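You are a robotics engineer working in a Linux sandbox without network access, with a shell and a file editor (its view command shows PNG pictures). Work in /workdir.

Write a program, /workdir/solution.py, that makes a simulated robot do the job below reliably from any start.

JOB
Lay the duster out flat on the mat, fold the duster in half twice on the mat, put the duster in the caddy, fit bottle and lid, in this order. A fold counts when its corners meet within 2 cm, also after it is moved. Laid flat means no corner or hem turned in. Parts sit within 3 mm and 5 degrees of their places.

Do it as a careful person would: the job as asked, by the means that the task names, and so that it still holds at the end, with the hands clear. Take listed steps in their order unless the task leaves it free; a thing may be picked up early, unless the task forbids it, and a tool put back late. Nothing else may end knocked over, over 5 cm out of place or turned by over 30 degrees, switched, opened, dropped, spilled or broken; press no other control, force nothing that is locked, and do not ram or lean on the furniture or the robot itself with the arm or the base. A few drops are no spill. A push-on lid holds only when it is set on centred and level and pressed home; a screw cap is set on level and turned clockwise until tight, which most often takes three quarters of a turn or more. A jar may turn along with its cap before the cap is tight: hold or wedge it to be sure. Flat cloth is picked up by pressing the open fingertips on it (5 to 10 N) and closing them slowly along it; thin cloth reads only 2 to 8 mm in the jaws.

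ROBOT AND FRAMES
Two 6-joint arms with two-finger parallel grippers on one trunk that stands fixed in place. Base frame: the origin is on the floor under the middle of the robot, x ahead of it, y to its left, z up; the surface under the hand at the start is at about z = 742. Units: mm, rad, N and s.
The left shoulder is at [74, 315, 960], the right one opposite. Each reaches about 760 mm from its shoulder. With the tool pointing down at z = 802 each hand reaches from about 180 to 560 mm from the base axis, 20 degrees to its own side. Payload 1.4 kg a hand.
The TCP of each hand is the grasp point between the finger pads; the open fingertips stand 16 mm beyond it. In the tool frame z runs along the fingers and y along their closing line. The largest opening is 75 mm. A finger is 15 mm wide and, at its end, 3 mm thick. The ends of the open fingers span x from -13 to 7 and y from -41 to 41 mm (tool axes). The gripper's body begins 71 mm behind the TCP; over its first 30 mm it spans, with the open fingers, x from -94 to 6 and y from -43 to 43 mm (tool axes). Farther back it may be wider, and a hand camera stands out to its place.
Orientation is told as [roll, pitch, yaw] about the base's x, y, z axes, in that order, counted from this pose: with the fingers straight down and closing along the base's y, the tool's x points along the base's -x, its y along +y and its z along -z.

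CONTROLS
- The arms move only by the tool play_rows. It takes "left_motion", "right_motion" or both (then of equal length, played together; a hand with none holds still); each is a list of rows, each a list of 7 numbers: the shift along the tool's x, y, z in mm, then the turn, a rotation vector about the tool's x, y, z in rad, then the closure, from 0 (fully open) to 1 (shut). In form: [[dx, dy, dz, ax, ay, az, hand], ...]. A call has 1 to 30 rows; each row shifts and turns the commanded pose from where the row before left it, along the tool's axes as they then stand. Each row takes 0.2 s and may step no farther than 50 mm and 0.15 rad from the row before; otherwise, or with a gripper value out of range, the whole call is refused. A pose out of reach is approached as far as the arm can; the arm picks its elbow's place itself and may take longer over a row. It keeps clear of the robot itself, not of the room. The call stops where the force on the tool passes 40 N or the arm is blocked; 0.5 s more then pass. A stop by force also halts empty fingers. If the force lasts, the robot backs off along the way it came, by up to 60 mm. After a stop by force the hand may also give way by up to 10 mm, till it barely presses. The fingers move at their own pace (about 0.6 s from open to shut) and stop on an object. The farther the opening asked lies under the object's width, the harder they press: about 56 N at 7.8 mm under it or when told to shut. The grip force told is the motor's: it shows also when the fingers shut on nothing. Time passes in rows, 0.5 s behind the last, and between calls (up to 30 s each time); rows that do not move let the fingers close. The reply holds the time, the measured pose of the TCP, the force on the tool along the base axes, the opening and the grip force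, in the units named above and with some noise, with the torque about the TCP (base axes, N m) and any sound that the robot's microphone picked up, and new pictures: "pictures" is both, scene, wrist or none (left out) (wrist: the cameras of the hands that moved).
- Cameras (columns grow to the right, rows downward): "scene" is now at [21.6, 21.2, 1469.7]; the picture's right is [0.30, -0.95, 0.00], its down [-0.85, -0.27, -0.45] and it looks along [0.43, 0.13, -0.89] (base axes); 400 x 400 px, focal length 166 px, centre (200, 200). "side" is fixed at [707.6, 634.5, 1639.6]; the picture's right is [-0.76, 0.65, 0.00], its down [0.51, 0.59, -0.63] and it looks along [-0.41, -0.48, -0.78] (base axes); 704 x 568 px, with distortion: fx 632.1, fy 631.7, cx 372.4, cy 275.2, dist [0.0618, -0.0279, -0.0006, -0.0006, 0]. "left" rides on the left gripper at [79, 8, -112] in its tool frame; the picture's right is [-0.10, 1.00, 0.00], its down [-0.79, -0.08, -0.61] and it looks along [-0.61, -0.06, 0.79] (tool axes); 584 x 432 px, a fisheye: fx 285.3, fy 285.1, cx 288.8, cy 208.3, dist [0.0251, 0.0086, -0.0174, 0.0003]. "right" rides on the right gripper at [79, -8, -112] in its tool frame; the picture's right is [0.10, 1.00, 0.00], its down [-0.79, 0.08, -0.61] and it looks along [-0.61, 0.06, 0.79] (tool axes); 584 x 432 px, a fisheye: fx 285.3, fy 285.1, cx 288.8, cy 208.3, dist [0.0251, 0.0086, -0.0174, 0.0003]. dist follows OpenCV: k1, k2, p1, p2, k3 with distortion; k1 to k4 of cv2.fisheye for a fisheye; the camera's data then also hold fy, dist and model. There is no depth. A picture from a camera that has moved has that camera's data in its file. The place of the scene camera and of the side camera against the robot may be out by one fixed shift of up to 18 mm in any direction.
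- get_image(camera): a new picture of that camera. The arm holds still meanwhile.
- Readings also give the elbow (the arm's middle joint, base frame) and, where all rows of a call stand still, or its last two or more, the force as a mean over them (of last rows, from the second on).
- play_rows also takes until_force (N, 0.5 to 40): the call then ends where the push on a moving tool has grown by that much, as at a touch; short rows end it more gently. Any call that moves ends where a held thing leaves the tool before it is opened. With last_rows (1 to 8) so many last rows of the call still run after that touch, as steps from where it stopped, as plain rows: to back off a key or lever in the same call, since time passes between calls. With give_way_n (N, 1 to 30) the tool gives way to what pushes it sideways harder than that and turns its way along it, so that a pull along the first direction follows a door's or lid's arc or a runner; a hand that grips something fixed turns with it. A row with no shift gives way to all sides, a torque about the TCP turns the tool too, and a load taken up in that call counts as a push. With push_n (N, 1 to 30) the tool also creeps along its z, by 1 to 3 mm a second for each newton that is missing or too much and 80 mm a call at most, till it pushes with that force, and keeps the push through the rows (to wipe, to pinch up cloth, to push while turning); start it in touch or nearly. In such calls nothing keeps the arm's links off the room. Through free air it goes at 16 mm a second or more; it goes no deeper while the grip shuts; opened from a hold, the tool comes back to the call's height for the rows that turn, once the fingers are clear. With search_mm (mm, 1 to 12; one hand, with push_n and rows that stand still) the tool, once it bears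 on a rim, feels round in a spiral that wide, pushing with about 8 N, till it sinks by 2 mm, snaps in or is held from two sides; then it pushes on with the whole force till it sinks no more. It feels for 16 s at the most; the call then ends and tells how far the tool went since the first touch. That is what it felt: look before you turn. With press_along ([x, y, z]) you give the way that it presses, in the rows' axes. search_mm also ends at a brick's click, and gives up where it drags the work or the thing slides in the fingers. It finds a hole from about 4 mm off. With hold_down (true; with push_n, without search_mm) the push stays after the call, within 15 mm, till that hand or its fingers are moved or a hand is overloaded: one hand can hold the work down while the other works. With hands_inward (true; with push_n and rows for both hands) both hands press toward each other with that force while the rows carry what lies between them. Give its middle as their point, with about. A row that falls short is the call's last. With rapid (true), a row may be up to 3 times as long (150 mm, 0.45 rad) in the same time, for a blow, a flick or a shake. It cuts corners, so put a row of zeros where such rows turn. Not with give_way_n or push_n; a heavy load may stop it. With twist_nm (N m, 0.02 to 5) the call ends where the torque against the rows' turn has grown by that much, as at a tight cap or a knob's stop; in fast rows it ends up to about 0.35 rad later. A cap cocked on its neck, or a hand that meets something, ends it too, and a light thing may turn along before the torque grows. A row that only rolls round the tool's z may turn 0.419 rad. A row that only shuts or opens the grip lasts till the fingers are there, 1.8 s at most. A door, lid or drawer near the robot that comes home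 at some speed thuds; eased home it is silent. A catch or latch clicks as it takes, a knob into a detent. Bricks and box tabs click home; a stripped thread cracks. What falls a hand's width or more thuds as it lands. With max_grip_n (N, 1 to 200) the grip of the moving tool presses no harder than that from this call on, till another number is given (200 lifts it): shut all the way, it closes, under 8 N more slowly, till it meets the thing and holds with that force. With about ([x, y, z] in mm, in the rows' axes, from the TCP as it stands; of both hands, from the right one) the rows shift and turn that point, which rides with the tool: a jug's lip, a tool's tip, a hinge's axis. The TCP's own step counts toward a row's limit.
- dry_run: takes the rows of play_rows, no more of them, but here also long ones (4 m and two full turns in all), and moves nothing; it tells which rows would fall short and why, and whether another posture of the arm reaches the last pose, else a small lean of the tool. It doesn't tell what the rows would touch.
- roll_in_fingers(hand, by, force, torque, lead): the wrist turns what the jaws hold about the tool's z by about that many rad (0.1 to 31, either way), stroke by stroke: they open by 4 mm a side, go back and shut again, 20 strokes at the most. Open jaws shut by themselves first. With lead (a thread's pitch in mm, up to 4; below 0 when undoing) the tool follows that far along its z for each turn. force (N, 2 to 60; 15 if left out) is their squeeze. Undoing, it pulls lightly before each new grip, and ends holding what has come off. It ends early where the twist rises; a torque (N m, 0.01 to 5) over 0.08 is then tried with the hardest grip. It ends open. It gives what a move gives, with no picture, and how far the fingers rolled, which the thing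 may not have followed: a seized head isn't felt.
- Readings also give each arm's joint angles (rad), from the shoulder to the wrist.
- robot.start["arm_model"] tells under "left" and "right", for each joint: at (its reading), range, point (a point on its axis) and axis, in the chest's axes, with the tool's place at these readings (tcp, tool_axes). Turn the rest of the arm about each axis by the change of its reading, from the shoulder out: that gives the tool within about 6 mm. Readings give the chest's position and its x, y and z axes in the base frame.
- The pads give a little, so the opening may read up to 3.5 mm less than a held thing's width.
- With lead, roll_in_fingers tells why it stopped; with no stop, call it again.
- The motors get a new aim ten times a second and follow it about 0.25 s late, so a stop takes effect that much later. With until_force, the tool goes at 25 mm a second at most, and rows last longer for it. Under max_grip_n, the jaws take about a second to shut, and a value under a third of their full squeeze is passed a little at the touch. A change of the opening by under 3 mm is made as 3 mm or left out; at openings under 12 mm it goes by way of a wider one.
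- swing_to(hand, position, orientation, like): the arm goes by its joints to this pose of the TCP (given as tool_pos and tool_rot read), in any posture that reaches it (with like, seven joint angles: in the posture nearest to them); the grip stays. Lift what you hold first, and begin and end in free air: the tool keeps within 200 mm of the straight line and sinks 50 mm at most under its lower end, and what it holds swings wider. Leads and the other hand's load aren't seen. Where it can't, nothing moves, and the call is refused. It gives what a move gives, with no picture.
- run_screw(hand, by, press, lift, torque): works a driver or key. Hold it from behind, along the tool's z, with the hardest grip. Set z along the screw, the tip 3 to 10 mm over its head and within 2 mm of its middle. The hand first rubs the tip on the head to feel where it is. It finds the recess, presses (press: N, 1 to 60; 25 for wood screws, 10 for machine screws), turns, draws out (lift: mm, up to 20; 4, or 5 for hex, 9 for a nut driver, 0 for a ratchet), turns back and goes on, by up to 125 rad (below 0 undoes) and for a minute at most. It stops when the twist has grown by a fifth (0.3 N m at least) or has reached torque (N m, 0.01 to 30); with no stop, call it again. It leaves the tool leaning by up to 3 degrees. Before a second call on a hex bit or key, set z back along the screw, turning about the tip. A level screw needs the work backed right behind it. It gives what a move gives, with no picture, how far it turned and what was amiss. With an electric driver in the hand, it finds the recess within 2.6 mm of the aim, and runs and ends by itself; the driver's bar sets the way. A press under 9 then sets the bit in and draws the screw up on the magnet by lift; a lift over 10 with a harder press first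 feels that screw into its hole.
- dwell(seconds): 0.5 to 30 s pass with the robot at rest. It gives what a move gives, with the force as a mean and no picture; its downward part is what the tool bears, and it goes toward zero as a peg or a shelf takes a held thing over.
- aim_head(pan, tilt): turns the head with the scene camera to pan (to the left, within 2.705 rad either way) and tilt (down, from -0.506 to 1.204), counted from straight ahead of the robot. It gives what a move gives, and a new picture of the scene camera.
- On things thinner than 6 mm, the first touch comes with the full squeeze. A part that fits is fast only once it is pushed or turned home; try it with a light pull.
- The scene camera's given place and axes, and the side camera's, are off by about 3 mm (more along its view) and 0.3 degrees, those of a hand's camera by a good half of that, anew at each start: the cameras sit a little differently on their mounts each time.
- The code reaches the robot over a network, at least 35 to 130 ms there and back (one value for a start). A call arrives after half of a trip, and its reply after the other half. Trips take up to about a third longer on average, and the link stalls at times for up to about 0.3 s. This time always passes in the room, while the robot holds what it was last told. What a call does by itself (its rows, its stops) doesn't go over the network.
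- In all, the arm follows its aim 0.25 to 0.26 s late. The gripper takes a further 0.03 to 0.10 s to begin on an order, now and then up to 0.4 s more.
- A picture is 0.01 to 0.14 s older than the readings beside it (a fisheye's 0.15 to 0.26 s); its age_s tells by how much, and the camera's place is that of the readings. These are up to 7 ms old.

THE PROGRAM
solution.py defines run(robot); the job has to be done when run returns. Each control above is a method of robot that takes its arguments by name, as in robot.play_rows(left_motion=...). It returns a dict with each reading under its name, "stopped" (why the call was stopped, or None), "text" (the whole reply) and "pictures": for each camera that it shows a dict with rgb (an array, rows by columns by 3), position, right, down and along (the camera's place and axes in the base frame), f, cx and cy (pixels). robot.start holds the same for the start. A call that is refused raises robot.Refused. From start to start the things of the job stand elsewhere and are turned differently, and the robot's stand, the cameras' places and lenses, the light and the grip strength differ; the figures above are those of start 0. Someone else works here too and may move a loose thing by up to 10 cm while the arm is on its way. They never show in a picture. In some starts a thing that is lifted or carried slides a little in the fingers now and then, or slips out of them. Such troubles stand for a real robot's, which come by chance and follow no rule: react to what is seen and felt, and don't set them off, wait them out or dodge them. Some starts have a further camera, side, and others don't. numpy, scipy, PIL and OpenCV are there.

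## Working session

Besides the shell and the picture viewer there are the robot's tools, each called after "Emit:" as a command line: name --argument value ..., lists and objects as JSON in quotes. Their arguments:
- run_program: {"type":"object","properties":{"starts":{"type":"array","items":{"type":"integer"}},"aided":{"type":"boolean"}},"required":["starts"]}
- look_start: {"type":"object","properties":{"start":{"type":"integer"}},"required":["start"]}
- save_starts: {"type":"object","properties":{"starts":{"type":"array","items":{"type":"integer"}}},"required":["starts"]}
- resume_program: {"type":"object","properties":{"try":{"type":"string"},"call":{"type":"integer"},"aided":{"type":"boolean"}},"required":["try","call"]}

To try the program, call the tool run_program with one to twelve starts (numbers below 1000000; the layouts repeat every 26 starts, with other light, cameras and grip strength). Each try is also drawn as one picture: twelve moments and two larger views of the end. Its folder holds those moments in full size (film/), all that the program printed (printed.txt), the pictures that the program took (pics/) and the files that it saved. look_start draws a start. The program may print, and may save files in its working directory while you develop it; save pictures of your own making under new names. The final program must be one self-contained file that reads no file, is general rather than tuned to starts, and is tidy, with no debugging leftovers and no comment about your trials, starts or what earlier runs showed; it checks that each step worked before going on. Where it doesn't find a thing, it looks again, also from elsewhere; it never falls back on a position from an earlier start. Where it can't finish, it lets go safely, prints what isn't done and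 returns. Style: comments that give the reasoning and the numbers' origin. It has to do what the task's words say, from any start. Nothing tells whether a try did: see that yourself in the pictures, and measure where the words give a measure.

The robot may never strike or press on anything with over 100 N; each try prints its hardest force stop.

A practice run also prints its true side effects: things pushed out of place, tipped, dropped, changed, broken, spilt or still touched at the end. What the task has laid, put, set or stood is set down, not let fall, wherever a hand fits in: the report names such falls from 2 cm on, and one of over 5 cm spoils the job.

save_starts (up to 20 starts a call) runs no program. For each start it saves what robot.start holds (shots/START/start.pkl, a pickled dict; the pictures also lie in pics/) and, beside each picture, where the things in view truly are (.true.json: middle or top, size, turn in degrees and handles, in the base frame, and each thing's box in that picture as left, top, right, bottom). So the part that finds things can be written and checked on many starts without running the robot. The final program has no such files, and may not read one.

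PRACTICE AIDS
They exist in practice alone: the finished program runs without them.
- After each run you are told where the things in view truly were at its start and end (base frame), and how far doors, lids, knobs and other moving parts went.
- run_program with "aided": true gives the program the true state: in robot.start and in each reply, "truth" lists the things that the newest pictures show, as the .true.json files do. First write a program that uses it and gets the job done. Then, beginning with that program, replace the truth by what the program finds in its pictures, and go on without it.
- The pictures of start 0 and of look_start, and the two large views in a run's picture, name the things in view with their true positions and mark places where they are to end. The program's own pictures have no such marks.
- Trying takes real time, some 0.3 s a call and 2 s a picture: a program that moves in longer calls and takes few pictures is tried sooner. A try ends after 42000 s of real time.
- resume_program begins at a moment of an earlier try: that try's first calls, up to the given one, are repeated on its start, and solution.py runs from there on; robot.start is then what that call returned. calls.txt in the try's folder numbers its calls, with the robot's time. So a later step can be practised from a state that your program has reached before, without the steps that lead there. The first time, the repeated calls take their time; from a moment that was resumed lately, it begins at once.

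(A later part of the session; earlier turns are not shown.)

```bash
cd /workdir; ls; wc -l src/*; cat build.sh
```

```text
build.sh
caldata.pkl
e1.py
e2.py
e3.py
e4.py
e5.py
e6.py
kin.py
ld.py
lib.py
mock.py
mont.py
mot0.py
old
pics
runs
rv.py
shots
show_truth.py
solution.py
src
start0
t1.py
t10.py
t11.py
t12.py
t13.py
t14.py
t15.py
t16.py
t17.py
t18.py
t19.py
t2.py
t20.py
t21.py
t22.py
t23.py
t24.py
t25.py
t3.py
t4.py
t5.py
t6.py
t7.py
t8.py
t9.py
v
vis.py
vw.py
vw2.py
    93 src/dev.py
   207 src/p01_geometry.py
   182 src/p02_camera.py
   365 src/p03_arm.py
   125 src/p04_looking.py
   204 src/p05_parts_sight.py
   160 src/p06_cloth_sight.py
   186 src/p07_pinching.py
   243 src/p08_opening.py
   114 src/p09_folding.py
   408 src/p10_parts_work.py
    10 src/p11_main.py
  2297 total
#!/bin/bash
cd /workdir
cat src/p[0-9]*.py | grep -v '#DEV$' > lib.py
if [ "$1" = dev ]; then cat src/p[0-9]*.py src/dev.py $2 > solution.py; else cp lib.py solution.py; fi
python3 -c "import ast;ast.parse(open('solution.py').read());ast.parse(open('lib.py').read())"
```

```bash
cd /workdir; cat src/p01_geometry.py src/p02_camera.py
```

```text
import re

import cv2
import numpy as np
from scipy import ndimage
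from scipy.optimize import least_squares
from scipy.spatial.transform import Rotation

# ----------------------------------------------------------------------------
# Geometry and kinematics (mm, rad)
# ----------------------------------------------------------------------------

MAT_Z = 742.0       # top of the mat, from the task
TABLE_Z = 740.0     # the mat is 2 mm thick
MAT_HALF = 210.0    # the mat is 420 mm square
TIP = 16.0          # the fingertips stand this far beyond the TCP
OPENING = 75.0
UP = np.array([0.0, 0.0, 1.0])
FINGERS_DOWN = np.diag([-1.0, 1.0, -1.0])   # tool axes at roll = pitch = yaw = 0
SIDE = {"left": 1, "right": -1}
OTHER = {"left": "right", "right": "left"}

# Joint ranges of robot.start["arm_model"] (its third joint is locked and left
# out), less a margin for the friction lead that is added to every command.
JOINT_MIN = np.array([-2.50, -1.45, 0.10, -1.49, 0.10, -2.00])
JOINT_MAX = np.array([2.50, 2.00, 2.95, 1.49, 3.04, 2.00])


class Failed(Exception):
    """A step cannot be finished; the text says why."""


class Knocked(Failed):
    """The robot stopped a move because the arm met something or lost its load."""


def turn(vector):
    return cv2.Rodrigues(np.array(vector, float))[0]


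def turn_vector(matrix):
    return Rotation.from_matrix(matrix).as_rotvec()


def norm(v):
    return float(np.linalg.norm(v))


def unit(v):
    return np.asarray(v, float) / max(norm(v), 1e-9)


def heading(v):
    return float(np.arctan2(v[1], v[0]))


def along(angle):
    return np.array([np.cos(angle), np.sin(angle)])


def left_of(v):
    return np.array([-v[1], v[0]])


def wrap(angle, period=2 * np.pi):
    return (angle + period / 2) % period - period / 2


def at(xy, z):
    return np.array([xy[0], xy[1], z], float)


def ramp(value, bad, good):
    """0 at `bad` and beyond, 1 at `good` and beyond."""
    return np.clip((value - bad) / (good - bad), 0, 1)


def cross2(a, b):
    return a[..., 0] * b[..., 1] - a[..., 1] * b[..., 0]


def arm_base(hand):
    """Where the first joint's upright axis passes the shoulder's height."""
    return np.array([60.0, 300.0 * SIDE[hand], 960.0])


def forward(hand, q):
    """TCP, tool axes, and a point and the axis of each joint.

    The link lengths are the distances between the axes in arm_model."""
    s = SIDE[hand]
    links = [((0, 0, 0), (0, 0, -s), q[0]),
             ((20, 0, 0), (0, 1, 0), q[1]),
             ((0, 0, 264), (0, 1, 0), q[2] - np.pi / 2),
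             ((245, 0, 60), (0, 1, 0), q[3]),
             ((74, 0, 0), (0, 0, s), q[4] - np.pi / 2),
             ((0, 0, 0), (-s, 0, 0), q[5])]
    p, rot, points, axes = arm_base(hand), np.eye(3), [], []
    for offset, axis, angle in links:
        p = p + rot @ offset
        points.append(p)
        axes.append(rot @ axis)
        rot = rot @ turn(np.multiply(axis, angle))
    tool = rot @ np.array([[0, 0, 1], [0, 1, 0], [-1, 0, 0]])
    return p + rot @ (166.3, 0, -44), tool, np.array(points), np.array(axes)


def inverse(hand, p, rot):
    """Joint angles (elbow up) and the reach in mm that is left to spare."""
    s = SIDE[hand]
    wrist = p - 44 * rot[:, 0] - 166.3 * rot[:, 2] - arm_base(hand)
    azimuth = heading(wrist)
    out = at(along(azimuth), 0)
    across = np.array([-out[1], out[0], 0.0])
    z = rot[:, 2]
    pitch = np.arctan2(-z[2], z @ out)
    r = np.hypot(*wrist[:2]) - 20 - 74 * np.cos(pitch)
    h = wrist[2] + 74 * np.sin(pitch)
    upper, fore, span = 264.0, np.hypot(245, 60), np.hypot(r, h)
    bend = np.arccos(np.clip((span**2 - upper**2 - fore**2) / (2 * upper * fore), -1, 1))
    shoulder = np.arctan2(r, h) - np.arctan2(fore * np.sin(bend), upper + fore * np.cos(bend))
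    elbow = bend + np.arctan2(60, 245)
    x0 = -np.sin(pitch) * out - np.cos(pitch) * UP
    y0 = np.array([z[1] * x0[2] - z[2] * x0[1], z[2] * x0[0] - z[0] * x0[2], z[0] * x0[1] - z[1] * x0[0]])
    roll = np.arctan2(rot[:, 0] @ y0, rot[:, 0] @ x0)
    q = [-s * azimuth, shoulder, elbow, pitch - shoulder - elbow + np.pi / 2,
         np.pi / 2 + s * np.arcsin(np.clip(z @ across, -1, 1)), -s * roll]
    return np.array(q), upper + fore - span


def reaches(hand, p, rot, spare=14.0, margin=0.07):
    """The margins cover the few mm and degrees by which the true arm differs."""
    q, left = inverse(hand, p, rot)
    return left >= spare and np.all(q >= JOINT_MIN + margin) and np.all(q <= JOINT_MAX - margin)


# Balls that cover a hand, as x, y, z in the tool's axes and radius: from the task's
# figures for the fingers, body and camera, and the pictures for the rest.
HAND_BALLS = np.array([(-8, 0, -22, 24), (-24, 0, -55, 38), (-44, 0, -88, 52), (-44, 52, -80, 26),
                       (-44, -52, -80, 26), (-44, 0, -135, 40), (35, 0, -118, 22), (84, 0, -116, 24)], float)


def balls(hand, q):
    """Balls that cover the hand, wrist and arm at these joint angles: x, y, z, radius."""
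    p, rot, points, axes = forward(hand, q)
    shoulder, elbow, wrist, last = points[1:5]
    arm = [last, last + 62 * SIDE[hand] * axes[4]] + [*np.linspace(wrist, elbow, 5), (shoulder + elbow) / 2, shoulder]
    return np.vstack([np.c_[p + HAND_BALLS[:, :3] @ rot.T, HAND_BALLS[:, 3]], np.c_[arm, np.full(len(arm), 44.0)]])


def gap(a, b):
    """The least distance between two sets of balls."""
    return float((np.linalg.norm(a[:, None, :3] - b[:, :3], axis=2) - a[:, None, 3] - b[:, 3]).min())


def bearing(hand, p):
    return heading(np.asarray(p)[:2] - arm_base(hand)[:2])


def facing(yaw, pitch=0.0):
    """Fingers down, closing across the heading `yaw`, then swung forward by `pitch`.

    The hand's camera is at the back and looks along that heading."""
    return turn(yaw * UP) @ turn([0, -pitch, 0]) @ FINGERS_DOWN


class Stance:
    """Where the middle of the fingertips is (x = -3, z = 16 in the tool) and how the hand faces."""

    def __init__(self, tips, yaw, pitch=0.0):
        self.tips, self.yaw, self.pitch = np.array(tips, float), float(yaw), float(pitch)

    def moved(self, shift):
        return Stance(self.tips + shift, self.yaw, self.pitch)

    def raised_to(self, z):
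        return Stance(at(self.tips, z), self.yaw, self.pitch)

    def pointing(self):
        return facing(self.yaw, self.pitch)[:, 2]

    def leant(self, hand, lean):
        rot = turn(at(lean * along(bearing(hand, self.tips) - np.pi / 2), 0)) @ facing(self.yaw, self.pitch)
        return self.tips - rot @ (-3, 0, TIP), rot

    def lean(self, hand):
        """How far the hand must swing away from its shoulder to get there; None if it cannot."""
        for high in np.arange(0, 1.75, 0.1):
            if reaches(hand, *self.leant(hand, high)):
                low = max(high - 0.1, 0)
                for _ in range(5 if high else 0):
                    middle = (low + high) / 2
                    low, high = (low, middle) if reaches(hand, *self.leant(hand, middle)) else (middle, high)
                return high
        return None

    def pose(self, hand):
        lean = self.lean(hand)
        if lean is None:    # as near as the arm gets
            lean = max(np.arange(0, 1.55, 0.1), key=lambda a: inverse(hand, *self.leant(hand, a))[1])
        return self.leant(hand, lean)


def wrist_yaw(hand, tips, yaw, most=1.8):
    """The yaw nearest to `yaw` that the last joint allows at this place."""
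    home = bearing(hand, tips)
    return home + float(np.clip(wrap(yaw - home), -most, most))


# ----------------------------------------------------------------------------
# Cameras and colours
# ----------------------------------------------------------------------------

class View:
    """One picture with its lens and its place."""

    def __init__(self, picture):
        self.rgb = np.asarray(picture["rgb"])
        self.p = np.array(picture["position"], float)
        axes = np.array([picture["right"], picture["down"], picture["along"]], float)
        self.rot = Rotation.from_matrix(axes.T).as_matrix()
        self.focal = np.array([picture["f"], picture.get("fy", picture["f"])], float)
        self.centre = np.array([picture["cx"], picture["cy"]], float) - 0.5   # pixel middles are whole numbers here
        self.fisheye = np.array(picture["dist"][:4]) if picture.get("model") == "fisheye" else None
        self.smooth = cv2.GaussianBlur(self.rgb.astype(np.float32), (0, 0), 0.7)
        # Shares of red, green and blue don't depend on the light; the 20 calms the noise in the dark.
        self.share = self.smooth / (self.smooth.sum(2, keepdims=True) + 20)

    def _stretch(self, theta):
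        return 1 + sum(k * theta ** (2 * i + 2) for i, k in enumerate(self.fisheye))

    def rays(self, uv):
        """Unit rays of pixels, in the camera's axes."""
        m = (np.reshape(uv, (-1, 2)) - self.centre) / self.focal
        radius = np.maximum(np.hypot(*m.T), 1e-9)
        theta = np.arctan(radius)
        if self.fisheye is not None:
            for _ in range(8):
                theta = radius / self._stretch(theta)
        return np.c_[m * (np.sin(theta) / radius)[:, None], np.cos(theta)]

    def project(self, points):
        c = (np.reshape(points, (-1, 3)) - self.p) @ self.rot
        radius = np.maximum(np.hypot(c[:, 0], c[:, 1]), 1e-9)
        theta = np.minimum(np.arctan2(radius, c[:, 2]), 1.4)
        out = np.tan(theta) if self.fisheye is None else theta * self._stretch(theta)
        return c[:, :2] * (out / radius)[:, None] * self.focal + self.centre

    def on_plane(self, uv, z):
        d = self.rays(uv) @ self.rot.T
        return self.p + d * ((z - self.p[2]) / np.minimum(d[:, 2], -0.02))[:, None]

    def inside(self, uv, border=3):
        """In the frame and, for a fisheye, in its image circle (radius about 305 px)."""
        rows, cols = self.rgb.shape[:2]
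        ok = np.all((uv >= border) & (uv <= np.array([cols, rows]) - 1 - border), axis=-1)
        return ok & (np.linalg.norm(uv - self.centre, axis=-1) < 300 - border)

    # The mat has about 0.3 more blue than red in its shares, the bluish-grey table under 0.08.
    def blue(self):
        r, g, b = np.moveaxis(self.share, 2, 0)
        return (b - r > 0.16) & (b - g > 0.07)

    def yellowness(self):
        """About 0.3 on the duster, 0 on anything grey, below 0 on the mat and the lid."""
        r, g, b = np.moveaxis(self.share, 2, 0)
        return np.minimum(r, g) - b - np.maximum(r - g - 0.1, 0)

    def yellow(self):
        return self.yellowness() > 0.11

    def cyan(self):
        """0 to 1. Of its excess of blue over red, the mat has about 0.44 in green too, the bottle 0.16 more."""
        r, g, b = np.moveaxis(self.share, 2, 0)
        hue, blue = (g - r) / np.maximum(b - r, 0.01), self.blue()
        mat = np.median(hue[blue]) if blue.sum() > 5000 else 0.44
        return ramp(hue - mat, 0.03, 0.13) * ramp(b - r, 0.09, 0.2) * (hue < 0.85)

    def ridges(self):
        """Thin bright lines stand out here, by about 0.17 for the caddy's rim."""
        shade = np.log(self.rgb.sum(2, dtype=np.float32) + 30)
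        return cv2.GaussianBlur(shade, (0, 0), 0.8) - cv2.GaussianBlur(shade, (0, 0), 2.5)

    def red(self):
        r, g, b = np.moveaxis(self.share, 2, 0)
        return (r - g > 0.10) & (g - b < 0.06)

    def grey(self):
        return np.ptp(self.share, axis=2) < 0.12


def hand_camera(hand):
    """Place and axes of a hand's camera in its tool frame, as the task gives them."""
    s = SIDE[hand]
    axes = np.array([[-0.10 * s, 1.0, 0.0], [-0.79, -0.08 * s, -0.61], [-0.61, -0.06 * s, 0.79]])
    return np.array([79.0, 8.0 * s, -112.0]), Rotation.from_matrix(axes.T).as_matrix()


def behind_gripper(uv, width):
    """Which pixels of a hand's picture its own gripper may hide (outline read off the pictures)."""
    across, v = np.abs(uv[..., 0] - 290), uv[..., 1]
    inner = width * 0.98   # the fingertips part by about 2 px for each mm of opening
    finger = (v > 155) & (across > 0.85 * inner - 8) & (across < inner + 14 + (v - 155) * (0.6 + width / 220))
    return finger | ((v > 285) & (across < 215))


def sample(image, uv):
    return ndimage.map_coordinates(image, [uv[..., 1], uv[..., 0]], order=1, mode="nearest")


def blobs(mask, least):
    """The connected parts of a mask with at least so many pixels, largest first."""
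    count, labels, stats, _ = cv2.connectedComponentsWithStats(mask.astype(np.uint8))
    order = sorted(range(1, count), key=lambda i: -stats[i, cv2.CC_STAT_AREA])
    return [labels == i for i in order if stats[i, cv2.CC_STAT_AREA] >= least]


def outline(mask, step=2):
    """Points on the outer border of a mask, with their outward normals."""
    contours, _ = cv2.findContours(mask.astype(np.uint8), cv2.RETR_EXTERNAL, cv2.CHAIN_APPROX_NONE)
    uv = np.vstack([c[::step, 0] for c in contours] + [np.zeros((0, 2))]).astype(float)
    soft = cv2.GaussianBlur(mask.astype(np.float32), (0, 0), 2.5)
    normal = -np.c_[sample(cv2.Sobel(soft, -1, 1, 0), uv), sample(cv2.Sobel(soft, -1, 0, 1), uv)]
    return uv, normal / (np.linalg.norm(normal, axis=1, keepdims=True) + 1e-9)


def sharpen_edge(image, uv, normal):
    """Moves border points along their normals to where `image` rises most."""
    steps = np.arange(-3.5, 4.6, 0.5)
    profile = sample(image, uv[:, None] + steps[:, None] * normal[:, None])
    rise = np.maximum(np.diff(profile, axis=1), 0) ** 2
    return uv + normal * ((rise @ (steps[1:] - 0.25)) / (rise.sum(1) + 1e-9))[:, None]


class Square:
    """A level square, such as the mat or the caddy's rim; with two halves, a rectangle."""

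    def __init__(self, centre, yaw, half):
        self.centre, self.yaw, self.half = np.array(centre[:2], float), float(yaw), np.array(half, float)
        self.axes = np.array([along(yaw), along(yaw + np.pi / 2)])

    def local(self, points):
        return (np.asarray(points)[..., :2] - self.centre) @ self.axes.T

    def place(self, local):
        return self.centre + np.asarray(local, float) @ self.axes

    def outside(self, points):
        """How far points lie outside the nearest side (below 0 inside)."""
        return (np.abs(self.local(points)) - self.half).max(-1)

    def distance(self, points):
        return np.linalg.norm(np.maximum(np.abs(self.local(points)) - self.half, 0), axis=-1)

    def nearest(self, point, margin):
        """The place nearest to the point that lies this far inside."""
        play = np.maximum(self.half - margin, 0)
        return self.place(np.clip(self.local(point), -play, play))

    def side_of(self, points):
        """0 to 3 for the side that each point lies at."""
        q = self.local(points)
        return np.where(np.abs(q[:, 0]) > np.abs(q[:, 1]), 2 * (q[:, 0] < 0), 1 + 2 * (q[:, 1] < 0))

    def corners(self):
        return self.place(self.half * np.array([[-1, -1], [1, -1], [1, 1], [-1, 1]]))


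def mat_border(view):
    """Pixels where the blue mat meets the bare table, to a fraction of a pixel."""
    blue = cv2.morphologyEx(view.blue().astype(np.uint8), cv2.MORPH_OPEN, np.ones((3, 3)))
    parts = blobs(blue, 0.003 * blue.size)
    if not parts:
        return np.zeros((0, 2))
    uv, normal = outline(np.any(parts, axis=0), 2 if view.fisheye is not None else 1)
    beyond, within, red = uv + 4 * normal, uv - 4 * normal, view.smooth[..., 0]
    ok = view.inside(beyond) & (sample(view.grey().astype(np.float32), beyond) > 0.9)
    ok &= sample(red, beyond) > 1.35 * sample(red, within) + 5   # the table is lighter, the gripper darker
    return sharpen_edge(0.6 * red + 0.4 * view.smooth[..., 1], uv[ok], normal[ok])


def border_misfit(square, z, rays, p, rot):
    """About how many radians each ray misses the square's nearest side by, and its point."""
    d = rays @ rot.T
    dive = np.minimum(d[:, 2], -0.05)
    length = (z - p[2]) / dive
    points = p + d * length[:, None]
    crossing = np.sum(d[:, :2] * square.axes[square.side_of(points) % 2], axis=1)
    return square.outside(points) / length * -dive / np.hypot(dive, crossing), points
```

```bash
cd /workdir; cat src/p03_arm.py
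```

```text
# ----------------------------------------------------------------------------
# The arms: self-calibration on the mat, and moves that allow for friction
# ----------------------------------------------------------------------------

class Calibration:
    """Kalman filter for how an arm truly stands, given its readings.

    The readings are off by up to 6 degrees. Every hand picture that shows the
    mat's edges tells the camera's true pose, and so trains this model. All
    places in the program are thereby counted from the mat.

    Unknowns, as (mean, spread), from fits of this model to the arms:"""

    PRIOR = np.array(
        [(0, .015), (0, .02), (0, .02), (0, .05), (0, .05), (0, .06)]              # joint offsets, rad
        + [(.42, .15), (.08, .05), (.05, .05), (.07, .1), (.15, .1), (.12, .1)]    # twist per rad of lag
        + [(0, 1e-6), (.0008, .0005), (0, .0015), (.007, .004), (.008, .01), (.004, .01)]  # sag per N m
        + [(0, 1.5), (0, 1.5), (0, 4), (0, .003), (0, .003), (0, .003)]            # tool shift and turn
        + [(6, 14), (0, 14), (0, 5), (0, .008), (-.015, .008)])                    # base shift and lean
    UNMODELLED = np.diag(np.square([0.8, 0.8, 0.6, 0.002, 0.002, 0.002]))          # what such fits leave

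    def __init__(self, hand):
        self.hand = hand
        self.mean = self.PRIOR[:, 0].copy()
        self.cov = np.diag(self.PRIOR[:, 1] ** 2)

    def pose(self, q, lag):
        """The true TCP and tool axes, and how they change with the unknowns."""
        p, rot, points, axes = forward(self.hand, q)
        # Rough masses (kg) of the links and the hand; only the trend with posture matters.
        masses = [(1, points[1:3].mean(0), 1.2), (2, points[2:4].mean(0), 1.0),
                  (4, points[4], 0.85), (5, p - rot @ (30, 0, 95), 0.8)]
        load = 9.81e-3 * sum(m * (np.arange(6) <= link) * cross2(c - points, axes) for link, c, m in masses)
        m = self.mean
        p, rot, points, axes = forward(self.hand, q + m[:6] + m[6:12] * lag + m[12:18] * load)
        joints = np.vstack([np.cross(axes, p - points).T, axes.T])
        arm, lean = p + rot @ m[18:21] - points[0], turn([m[27], m[28], 0])
        base = np.vstack([np.c_[np.eye(3), np.cross(np.eye(3)[:2], arm).T], np.c_[np.zeros((3, 3)), np.eye(3)[:, :2]]])
        slope = np.hstack([joints, joints * lag, joints * load, np.kron(np.eye(2), rot), base])
        return points[0] + m[24:27] + lean @ arm, lean @ rot @ turn(m[21:24]), slope

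    def joints_for(self, p, rot):
        """The readings at which the tool truly has this pose."""
        aim_p, aim_rot = p, rot
        for _ in range(3):
            q = np.clip(inverse(self.hand, aim_p, aim_rot)[0], JOINT_MIN, JOINT_MAX)
            true_p, true_rot, _ = self.pose(q, np.zeros(6))
            read_p, read_rot = forward(self.hand, q)[:2]
            aim_p, aim_rot = p + read_p - true_p, rot @ true_rot.T @ read_rot
        return np.clip(inverse(self.hand, aim_p, aim_rot)[0], JOINT_MIN, JOINT_MAX)

    def correct(self, view, read, q, lag, mat):
        """Gives the view its true place, and the tool's as view.tool; learns from the mat's edges, if given."""
        p, rot, slope = self.pose(q, lag)
        offset, mount = read[1].T @ (view.p - read[0]), read[1].T @ view.rot
        rays = []
        if mat is not None:
            rays = view.rays(mat_border(view))
            rays = rays[np.abs(mat.outside(border_misfit(mat, MAT_Z, rays, p + rot @ offset, rot @ mount)[1])) < 90]
        spread = slope @ self.cov @ slope.T + self.UNMODELLED
        whiten = np.linalg.cholesky(np.linalg.inv(spread)).T
        x, view.support = np.zeros(6), 0

        def misfit(x):
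            tool = turn(x[3:]) @ rot
            return view.focal[0] * border_misfit(mat, MAT_Z, rays, p + x[:3] + tool @ offset, tool @ mount)[0]

        def slope_at(x):
            steps = np.diag([0.1] * 3 + [0.0003] * 3)
            return np.array([(misfit(x + s) - misfit(x - s)) / (2 * s.sum()) for s in steps]).T

        if len(rays) >= 30:
            # Neighbouring border points err together, so each counts as if good to 1 px only.
            first = np.clip(view.focal[0] * np.sqrt(np.trace(spread[3:, 3:])) + 2, 3, 25)
            for width in np.repeat(np.geomspace(first, 0.7, 5), 3):
                r, grad = misfit(x), slope_at(x)
                # What hides the mat gives false edges inside it, never outside.
                weight = 1 / (1 + (r / width / np.where(r > 0, 1 + width / 8, 1)) ** 2) ** 2 / max(width / 2, 1) ** 2
                info = grad.T @ (weight[:, None] * grad)
                pull = grad.T @ (weight * (grad @ x - r))
                x = np.linalg.solve(info + whiten.T @ whiten, pull)
            r = misfit(x)
            support = int(np.sum(np.abs(r) < 0.8))
            if support >= max(25, 0.4 * len(r)) and np.mean(r > 2.5) < 0.08 and norm(whiten @ x) < 7:
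                view.support = support
                gain = self.cov @ slope.T @ whiten.T @ whiten
                self.mean += gain @ x
                self.cov -= gain @ (spread - np.linalg.inv(info + whiten.T @ whiten)) @ gain.T
            else:
                x = np.zeros(6)
        view.tool = p + x[:3], turn(x[3:]) @ rot
        view.p, view.rot = view.tool[0] + view.tool[1] @ offset, view.tool[1] @ mount
        view.surprise = x


class Arm:
    # Friction leaves each joint about this far short of its command (readings against commands).
    FRICTION = np.array([0.005, 0.018, 0.016, 0.011, 0.010, 0.009])
    STIFFNESS = np.array([80.0, 80.0, 80.0, 10.0, 10.0, 10.0])   # N m / rad; agrees with the force readings

    def __init__(self, hand, reply):
        self.hand = hand
        self.calibration = Calibration(hand)
        self.closure = 0.0
        self.grip = None    # how it pinches the duster, while it does
        self.take(reply)
        self.anchor()

    def take(self, reply):
        rot = Rotation.from_euler("xyz", reply[self.hand + "_tool_rot"]).as_matrix() @ FINGERS_DOWN
        self.read = np.array(reply[self.hand + "_tool_pos"], float), rot
        self.q = inverse(self.hand, *self.read)[0]
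        self.width = reply[self.hand + "_width"]
        self.force = np.array(reply.get(self.hand + "_mean force", reply[self.hand + "_force"]), float)

    def anchor(self):
        """Takes the present readings for the commanded pose."""
        self.sent, self.aim, self.lead = self.read, self.q.copy(), np.zeros(6)
        self.goal, self.stance = self.pose(), None

    def lag(self):
        return np.clip(self.q - inverse(self.hand, *self.sent)[0], -0.04, 0.04)

    def pose(self):
        return self.calibration.pose(self.q, self.lag())[:2]

    def tips(self):
        p, rot = self.pose()
        return p + rot @ (-3, 0, TIP)

    def command(self, q):
        """Joint command that brings the arm to q: it leads by the friction, the way each joint goes."""
        step = q - self.aim
        moving = np.abs(step) > 0.0015
        self.lead = np.where(moving, np.sign(step) * self.FRICTION, self.lead)
        self.aim = np.where(moving, q, self.aim)
        return q + self.lead

    def pushing(self, pose, force, point=(-3, 0, TIP)):
        """Joint command for a pose in which a point of the tool bears on something: it bends the soft joints just so far."""
        self.goal, q = pose, self.calibration.joints_for(*pose)
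        p, rot, points, axes = forward(self.hand, q)
        return self.command(q + np.cross(axes, p + rot @ point - points) @ force / 1000 / self.STIFFNESS)

    def row_to(self, q, closure):
        p, rot = forward(self.hand, q)[:2]
        row = [*(self.sent[1].T @ (p - self.sent[0])), *turn_vector(self.sent[1].T @ rot), closure]
        self.sent = p, rot
        return [float(v) for v in row]


def rest_stance(hand):
    """Up and out to the side, out of the other hand's way and of the head's view."""
    return Stance((280, 400 * SIDE[hand], 965), 0, 0.15)


def raised(hand, p, rot):
    """This pose moved up over everything on the table, and inward where the reach asks for it."""
    inward = -at(along(bearing(hand, p)), 0)
    for back in range(0, 120, 15):
        higher = at(p, max(p[2], 915)) + back * inward
        if reaches(hand, higher, rot, spare=5, margin=0):
            return higher, rot
    return p, rot


def rows_needed(hand, q0, q1):
    """A row may go 50 mm and 0.15 rad at most; the fastest eighth of the move sets the pace.

    Shoulder and elbow lift the arm's weight, and fall behind if asked for more than 0.1 rad a row."""
    poses = [forward(hand, q)[:2] for q in np.linspace(q0, q1, 9)]
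    pace = max(max(norm(p1 - p0) / 46, norm(turn_vector(rot0.T @ rot1)) / 0.138)
               for (p0, rot0), (p1, rot1) in zip(poses, poses[1:]))
    return max(1, int(np.ceil(8 * pace)), int(np.ceil((np.abs(q1 - q0) / (.14, .1, .1, .16, .16, .16)).max())))


def straight(starts, legs):
    """Poses on straight lines from stance to stance; each leg is ({hand: stance}, mm to a row)."""
    paths = {hand: [] for hand in legs[0][0]}
    for goals, step in legs:
        # The yaw is counted from the arm's bearing, so it never passes the last joint's end stops.
        ends = {hand: [np.r_[s.tips, wrap(s.yaw - bearing(hand, s.tips)), s.pitch] for s in (starts[hand], goal)]
                for hand, goal in goals.items()}
        count = int(np.ceil(max(max(norm((b - a)[:3]) / step, norm((b - a)[3:]) / 0.12, 1) for a, b in ends.values())))
        for hand, (a, b) in ends.items():
            paths[hand] += [Stance(x[:3], x[3] + bearing(hand, x), x[4]).pose(hand)
                            for x in np.linspace(a, b, count + 1)[1:]]
        starts = goals
    return paths


class Rig:
    """Both arms and the cameras. Poses given to it are true ones: (TCP, tool axes)."""

    # The beam that carries the arms, as a box (footprint, top); measured in the side pictures.
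    BEAM = Square((-360, 0), 0, 500), 885.0

    def __init__(self, robot):
        self.robot = robot
        self.arms = {hand: Arm(hand, robot.start) for hand in SIDE}
        self.mat = self.caddy = None
        self.floor = None   # the part of the mat that is clear of other things
        self.room = {}      # further boxes to keep out of, by name

    def take(self, reply):
        for arm in self.arms.values():
            arm.take(reply)
        return reply

    def angles(self, hand):
        return inverse(hand, *self.arms[hand].goal)[0]

    def room_gap(self, shape):
        """How clear one arm's balls are of the table, the boxes and its own shoulder."""
        gaps = [gap(shape[:8], shape[-2:]), (shape[1:, 2] - shape[1:, 3]).min() - MAT_Z]
        for square, top in [*self.room.values(), self.BEAM]:
            gaps.append((np.hypot(square.distance(shape), np.maximum(shape[:, 2] - top, 0)) - shape[:, 3])[:-1].min())
        return min(gaps)

    def clearance(self, angles):
        """The least gap in mm with these hands at these joint angles, and the other as it stands."""
        shapes = {hand: balls(hand, angles[hand] if hand in angles else self.angles(hand)) for hand in SIDE}
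        return min(gap(*shapes.values()) - 12, *(self.room_gap(shapes[hand]) for hand in angles))

    def path_clearance(self, paths):
        return min(self.clearance({hand: inverse(hand, *pose)[0] for hand, pose in zip(paths, poses)})
                   for poses in zip(*paths.values()))

    def play(self, commands, still=0, **options):
        """Plays joint commands, given for each hand as a list of (angles, closure)."""
        steps = {hand: [] for hand in commands}
        last = {hand: inverse(hand, *self.arms[hand].sent)[0] for hand in commands}
        for step in zip(*commands.values()):
            parts = max(rows_needed(hand, last[hand], q) for hand, (q, _) in zip(commands, step))
            for hand, (q, closure) in zip(commands, step):
                steps[hand] += [(between, closure) for between in np.linspace(last[hand], q, parts + 1)[1:]]
                last[hand], self.arms[hand].closure = q, closure
        for hand in commands:
            steps[hand] += [(last[hand], self.arms[hand].closure)] * still
        for first in range(0, len(steps[hand]), 30):
            rows = {hand + "_motion": [self.arms[hand].row_to(*step) for step in steps[hand][first:first + 30]]
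                    for hand in commands}
            stopped = self.take(self.robot.play_rows(**rows, **options))["stopped"]
            if not stopped:
                continue
            for hand in commands:   # after a stop the robot commands the pose that it measures
                self.arms[hand].sent = self.arms[hand].read
            if "left the tool" not in stopped or any(self.arms[hand].grip is None for hand in commands):
                for hand in commands:
                    self.arms[hand].anchor()
                raise Knocked(stopped)
            # Cloth that shifts between closing jaws stops a call too, so go on; the caller checks its grip.
            row = re.search(r"row (\d+)", stopped)
            done = min(first + (int(row.group(1)) if row else 30), len(steps[hand]) - 1)
            return self.play({hand: steps[hand][done:] for hand in commands}, **options)

    def follow(self, paths, still=0, **options):
        """Goes through the poses of each hand's path by the joints, a row or more to each."""
        commands = {}
        for hand, path in paths.items():
            arm = self.arms[hand]
            commands[hand] = [(arm.command(arm.calibration.joints_for(*pose)), arm.closure) for pose in path]
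            arm.goal = path[-1]
        self.play(commands, still, **options)

    def swing(self, goals, still=0):
        """By the joints to these poses or stances, round about if the straight way is not clear."""
        poses = {hand: goal.pose(hand) if isinstance(goal, Stance) else goal for hand, goal in goals.items()}
        now = {hand: self.arms[hand].goal for hand in goals}
        rest = {hand: rest_stance(hand).pose(hand) for hand in goals}
        risen, above = ({hand: raised(hand, *where[hand]) for hand in goals} for where in (now, poses))
        routes = [[], [above], [risen], [risen, above]]
        routes += [[risen, {**risen, hand: above[hand]}, above] for hand in goals]
        routes += [[risen, rest, {**rest, hand: above[hand]}, above] for hand in goals]

        def least_gap(route):
            stops = [np.array([inverse(hand, *stop[hand])[0] for hand in goals]) for stop in [now] + route + [poses]]
            return min(self.clearance(dict(zip(goals, q))) for a, b in zip(stops, stops[1:]) for q in np.linspace(a, b, 12))

        enough = min(5, *(self.path_clearance({hand: [end[hand]] for hand in goals}) - 3 for end in (now, poses)))
        route = next((route for route in routes if least_gap(route) >= enough), None)
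        if route is None:
            route = max(routes, key=least_gap)
            if least_gap(route) < enough - 25:   # more than the balls and boxes have to spare
                raise Failed("no clear way for the arm")
        for hand, goal in goals.items():
            self.arms[hand].stance = goal if isinstance(goal, Stance) else None
        self.follow({hand: [stop[hand] for stop in route + [poses]] for hand in goals}, still)

    def line(self, *legs, still=0, **options):
        """Straight from stance to stance; each leg is ({hand: stance}, mm to a row)."""
        paths = straight({hand: arm.stance for hand, arm in self.arms.items()}, legs)
        for hand, stance in legs[-1][0].items():
            self.arms[hand].stance = stance
        self.follow(paths, still, **options)

    def shifted(self, hands, shift):
        return {hand: self.arms[hand].stance.moved(shift) for hand in hands}

    def press(self, hands, force, still=1):
        """Leans the fingertips on what is under them."""
        self.play({hand: [(self.arms[hand].pushing(self.arms[hand].goal, -share * force * UP), self.arms[hand].closure)
                          for share in (0.5, 1)] for hand in hands}, still)

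    def rub(self, shifts, widths, force, rows, still=1):
        """Slides the hands by these shifts with a downward force, while the jaws go to these openings."""
        commands = {}
        for hand, shift in shifts.items():
            arm = self.arms[hand]
            closures = np.linspace(arm.closure, 1 - widths[hand] / OPENING, rows + 1)[1:]
            # Small steps under 12 mm would go by way of a wider opening, so that part is one step.
            closures[:-1] = np.minimum(closures[:-1], 0.8)
            # A row that only works the jaws may last 1.8 s; with a hair of roll it lasts 0.2 s.
            commands[hand] = [(arm.pushing(arm.stance.moved(shift * (i + 1) / rows).pose(hand), -force * UP)
                               + (0, 0, 0, 0, 0, 0.002 * ((rows - i) % 2 == 0)), float(closure))
                              for i, closure in enumerate(closures)]
            arm.stance = arm.stance.moved(shift)
        self.play(commands, still)

    def settle(self, hands, within=2.0, tries=3):
        """Takes out what friction has left between each hand and its goal."""
        for _ in range(tries):
            commands = {}
            for hand in hands:
                arm = self.arms[hand]
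                p, rot = arm.pose()
                if norm(p - arm.goal[0]) + 100 * norm(turn_vector(rot @ arm.goal[1].T)) <= within + 0.5:
                    continue
                error = arm.calibration.joints_for(*arm.goal) - arm.calibration.joints_for(p, rot)
                lead, way = inverse(hand, *arm.sent)[0] - arm.q, np.sign(error)
                # A joint that is pushed the right way already needs the rest of the way on top;
                # one that must turn back needs its friction the other way as well.
                moving = np.abs(error) > np.array([1, 1, 1, 2, 2, 4]) * 0.001
                arm.lead = np.where(moving, way * np.maximum(way * lead, 0.85 * Arm.FRICTION), lead)
                arm.aim = arm.q + error * moving
                commands[hand] = [(arm.aim + arm.lead, arm.closure)]
            if not commands:
                return
            self.play(commands, still=1)

    def grip(self, widths, still=0, **options):
        """Moves the jaws to these openings; the row lasts until they are there."""
        self.play({hand: [(inverse(hand, *self.arms[hand].sent)[0], 1 - width / OPENING)]
                   for hand, width in widths.items()}, still, **options)

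    def look(self, hand, learn=True):
        """A picture from a hand at rest, with its true place. learn=False leaves the calibration alone."""
        arm = self.arms[hand]
        for _ in range(4):
            view = View(self.robot.get_image(camera=hand)["pictures"][hand])
            # A picture is older than its given place, so it is of use only if the arm had come to rest.
            if norm(view.p - arm.read[0] - arm.read[1] @ hand_camera(hand)[0]) < 2.5:
                break
            say('stale', norm(view.p - arm.read[0] - arm.read[1] @ hand_camera(hand)[0])) #DEV
            self.take(self.robot.dwell(seconds=0.5))
        arm.calibration.correct(view, arm.read, arm.q, arm.lag(), self.mat if learn else None)
        rows, cols = view.rgb.shape[:2]
        covered = behind_gripper(np.stack(np.meshgrid(np.arange(cols), np.arange(rows)), -1), arm.width).astype(np.uint8)
        for *centre, radius in balls(OTHER[hand], self.angles(OTHER[hand])):
            size = view.focal[0] * (radius + 15) / max(norm(centre - view.p), 100)
            cv2.circle(covered, tuple(int(x) for x in view.project(centre)[0]), int(size), 1, -1)
        view.covered = covered > 0
        return view
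```

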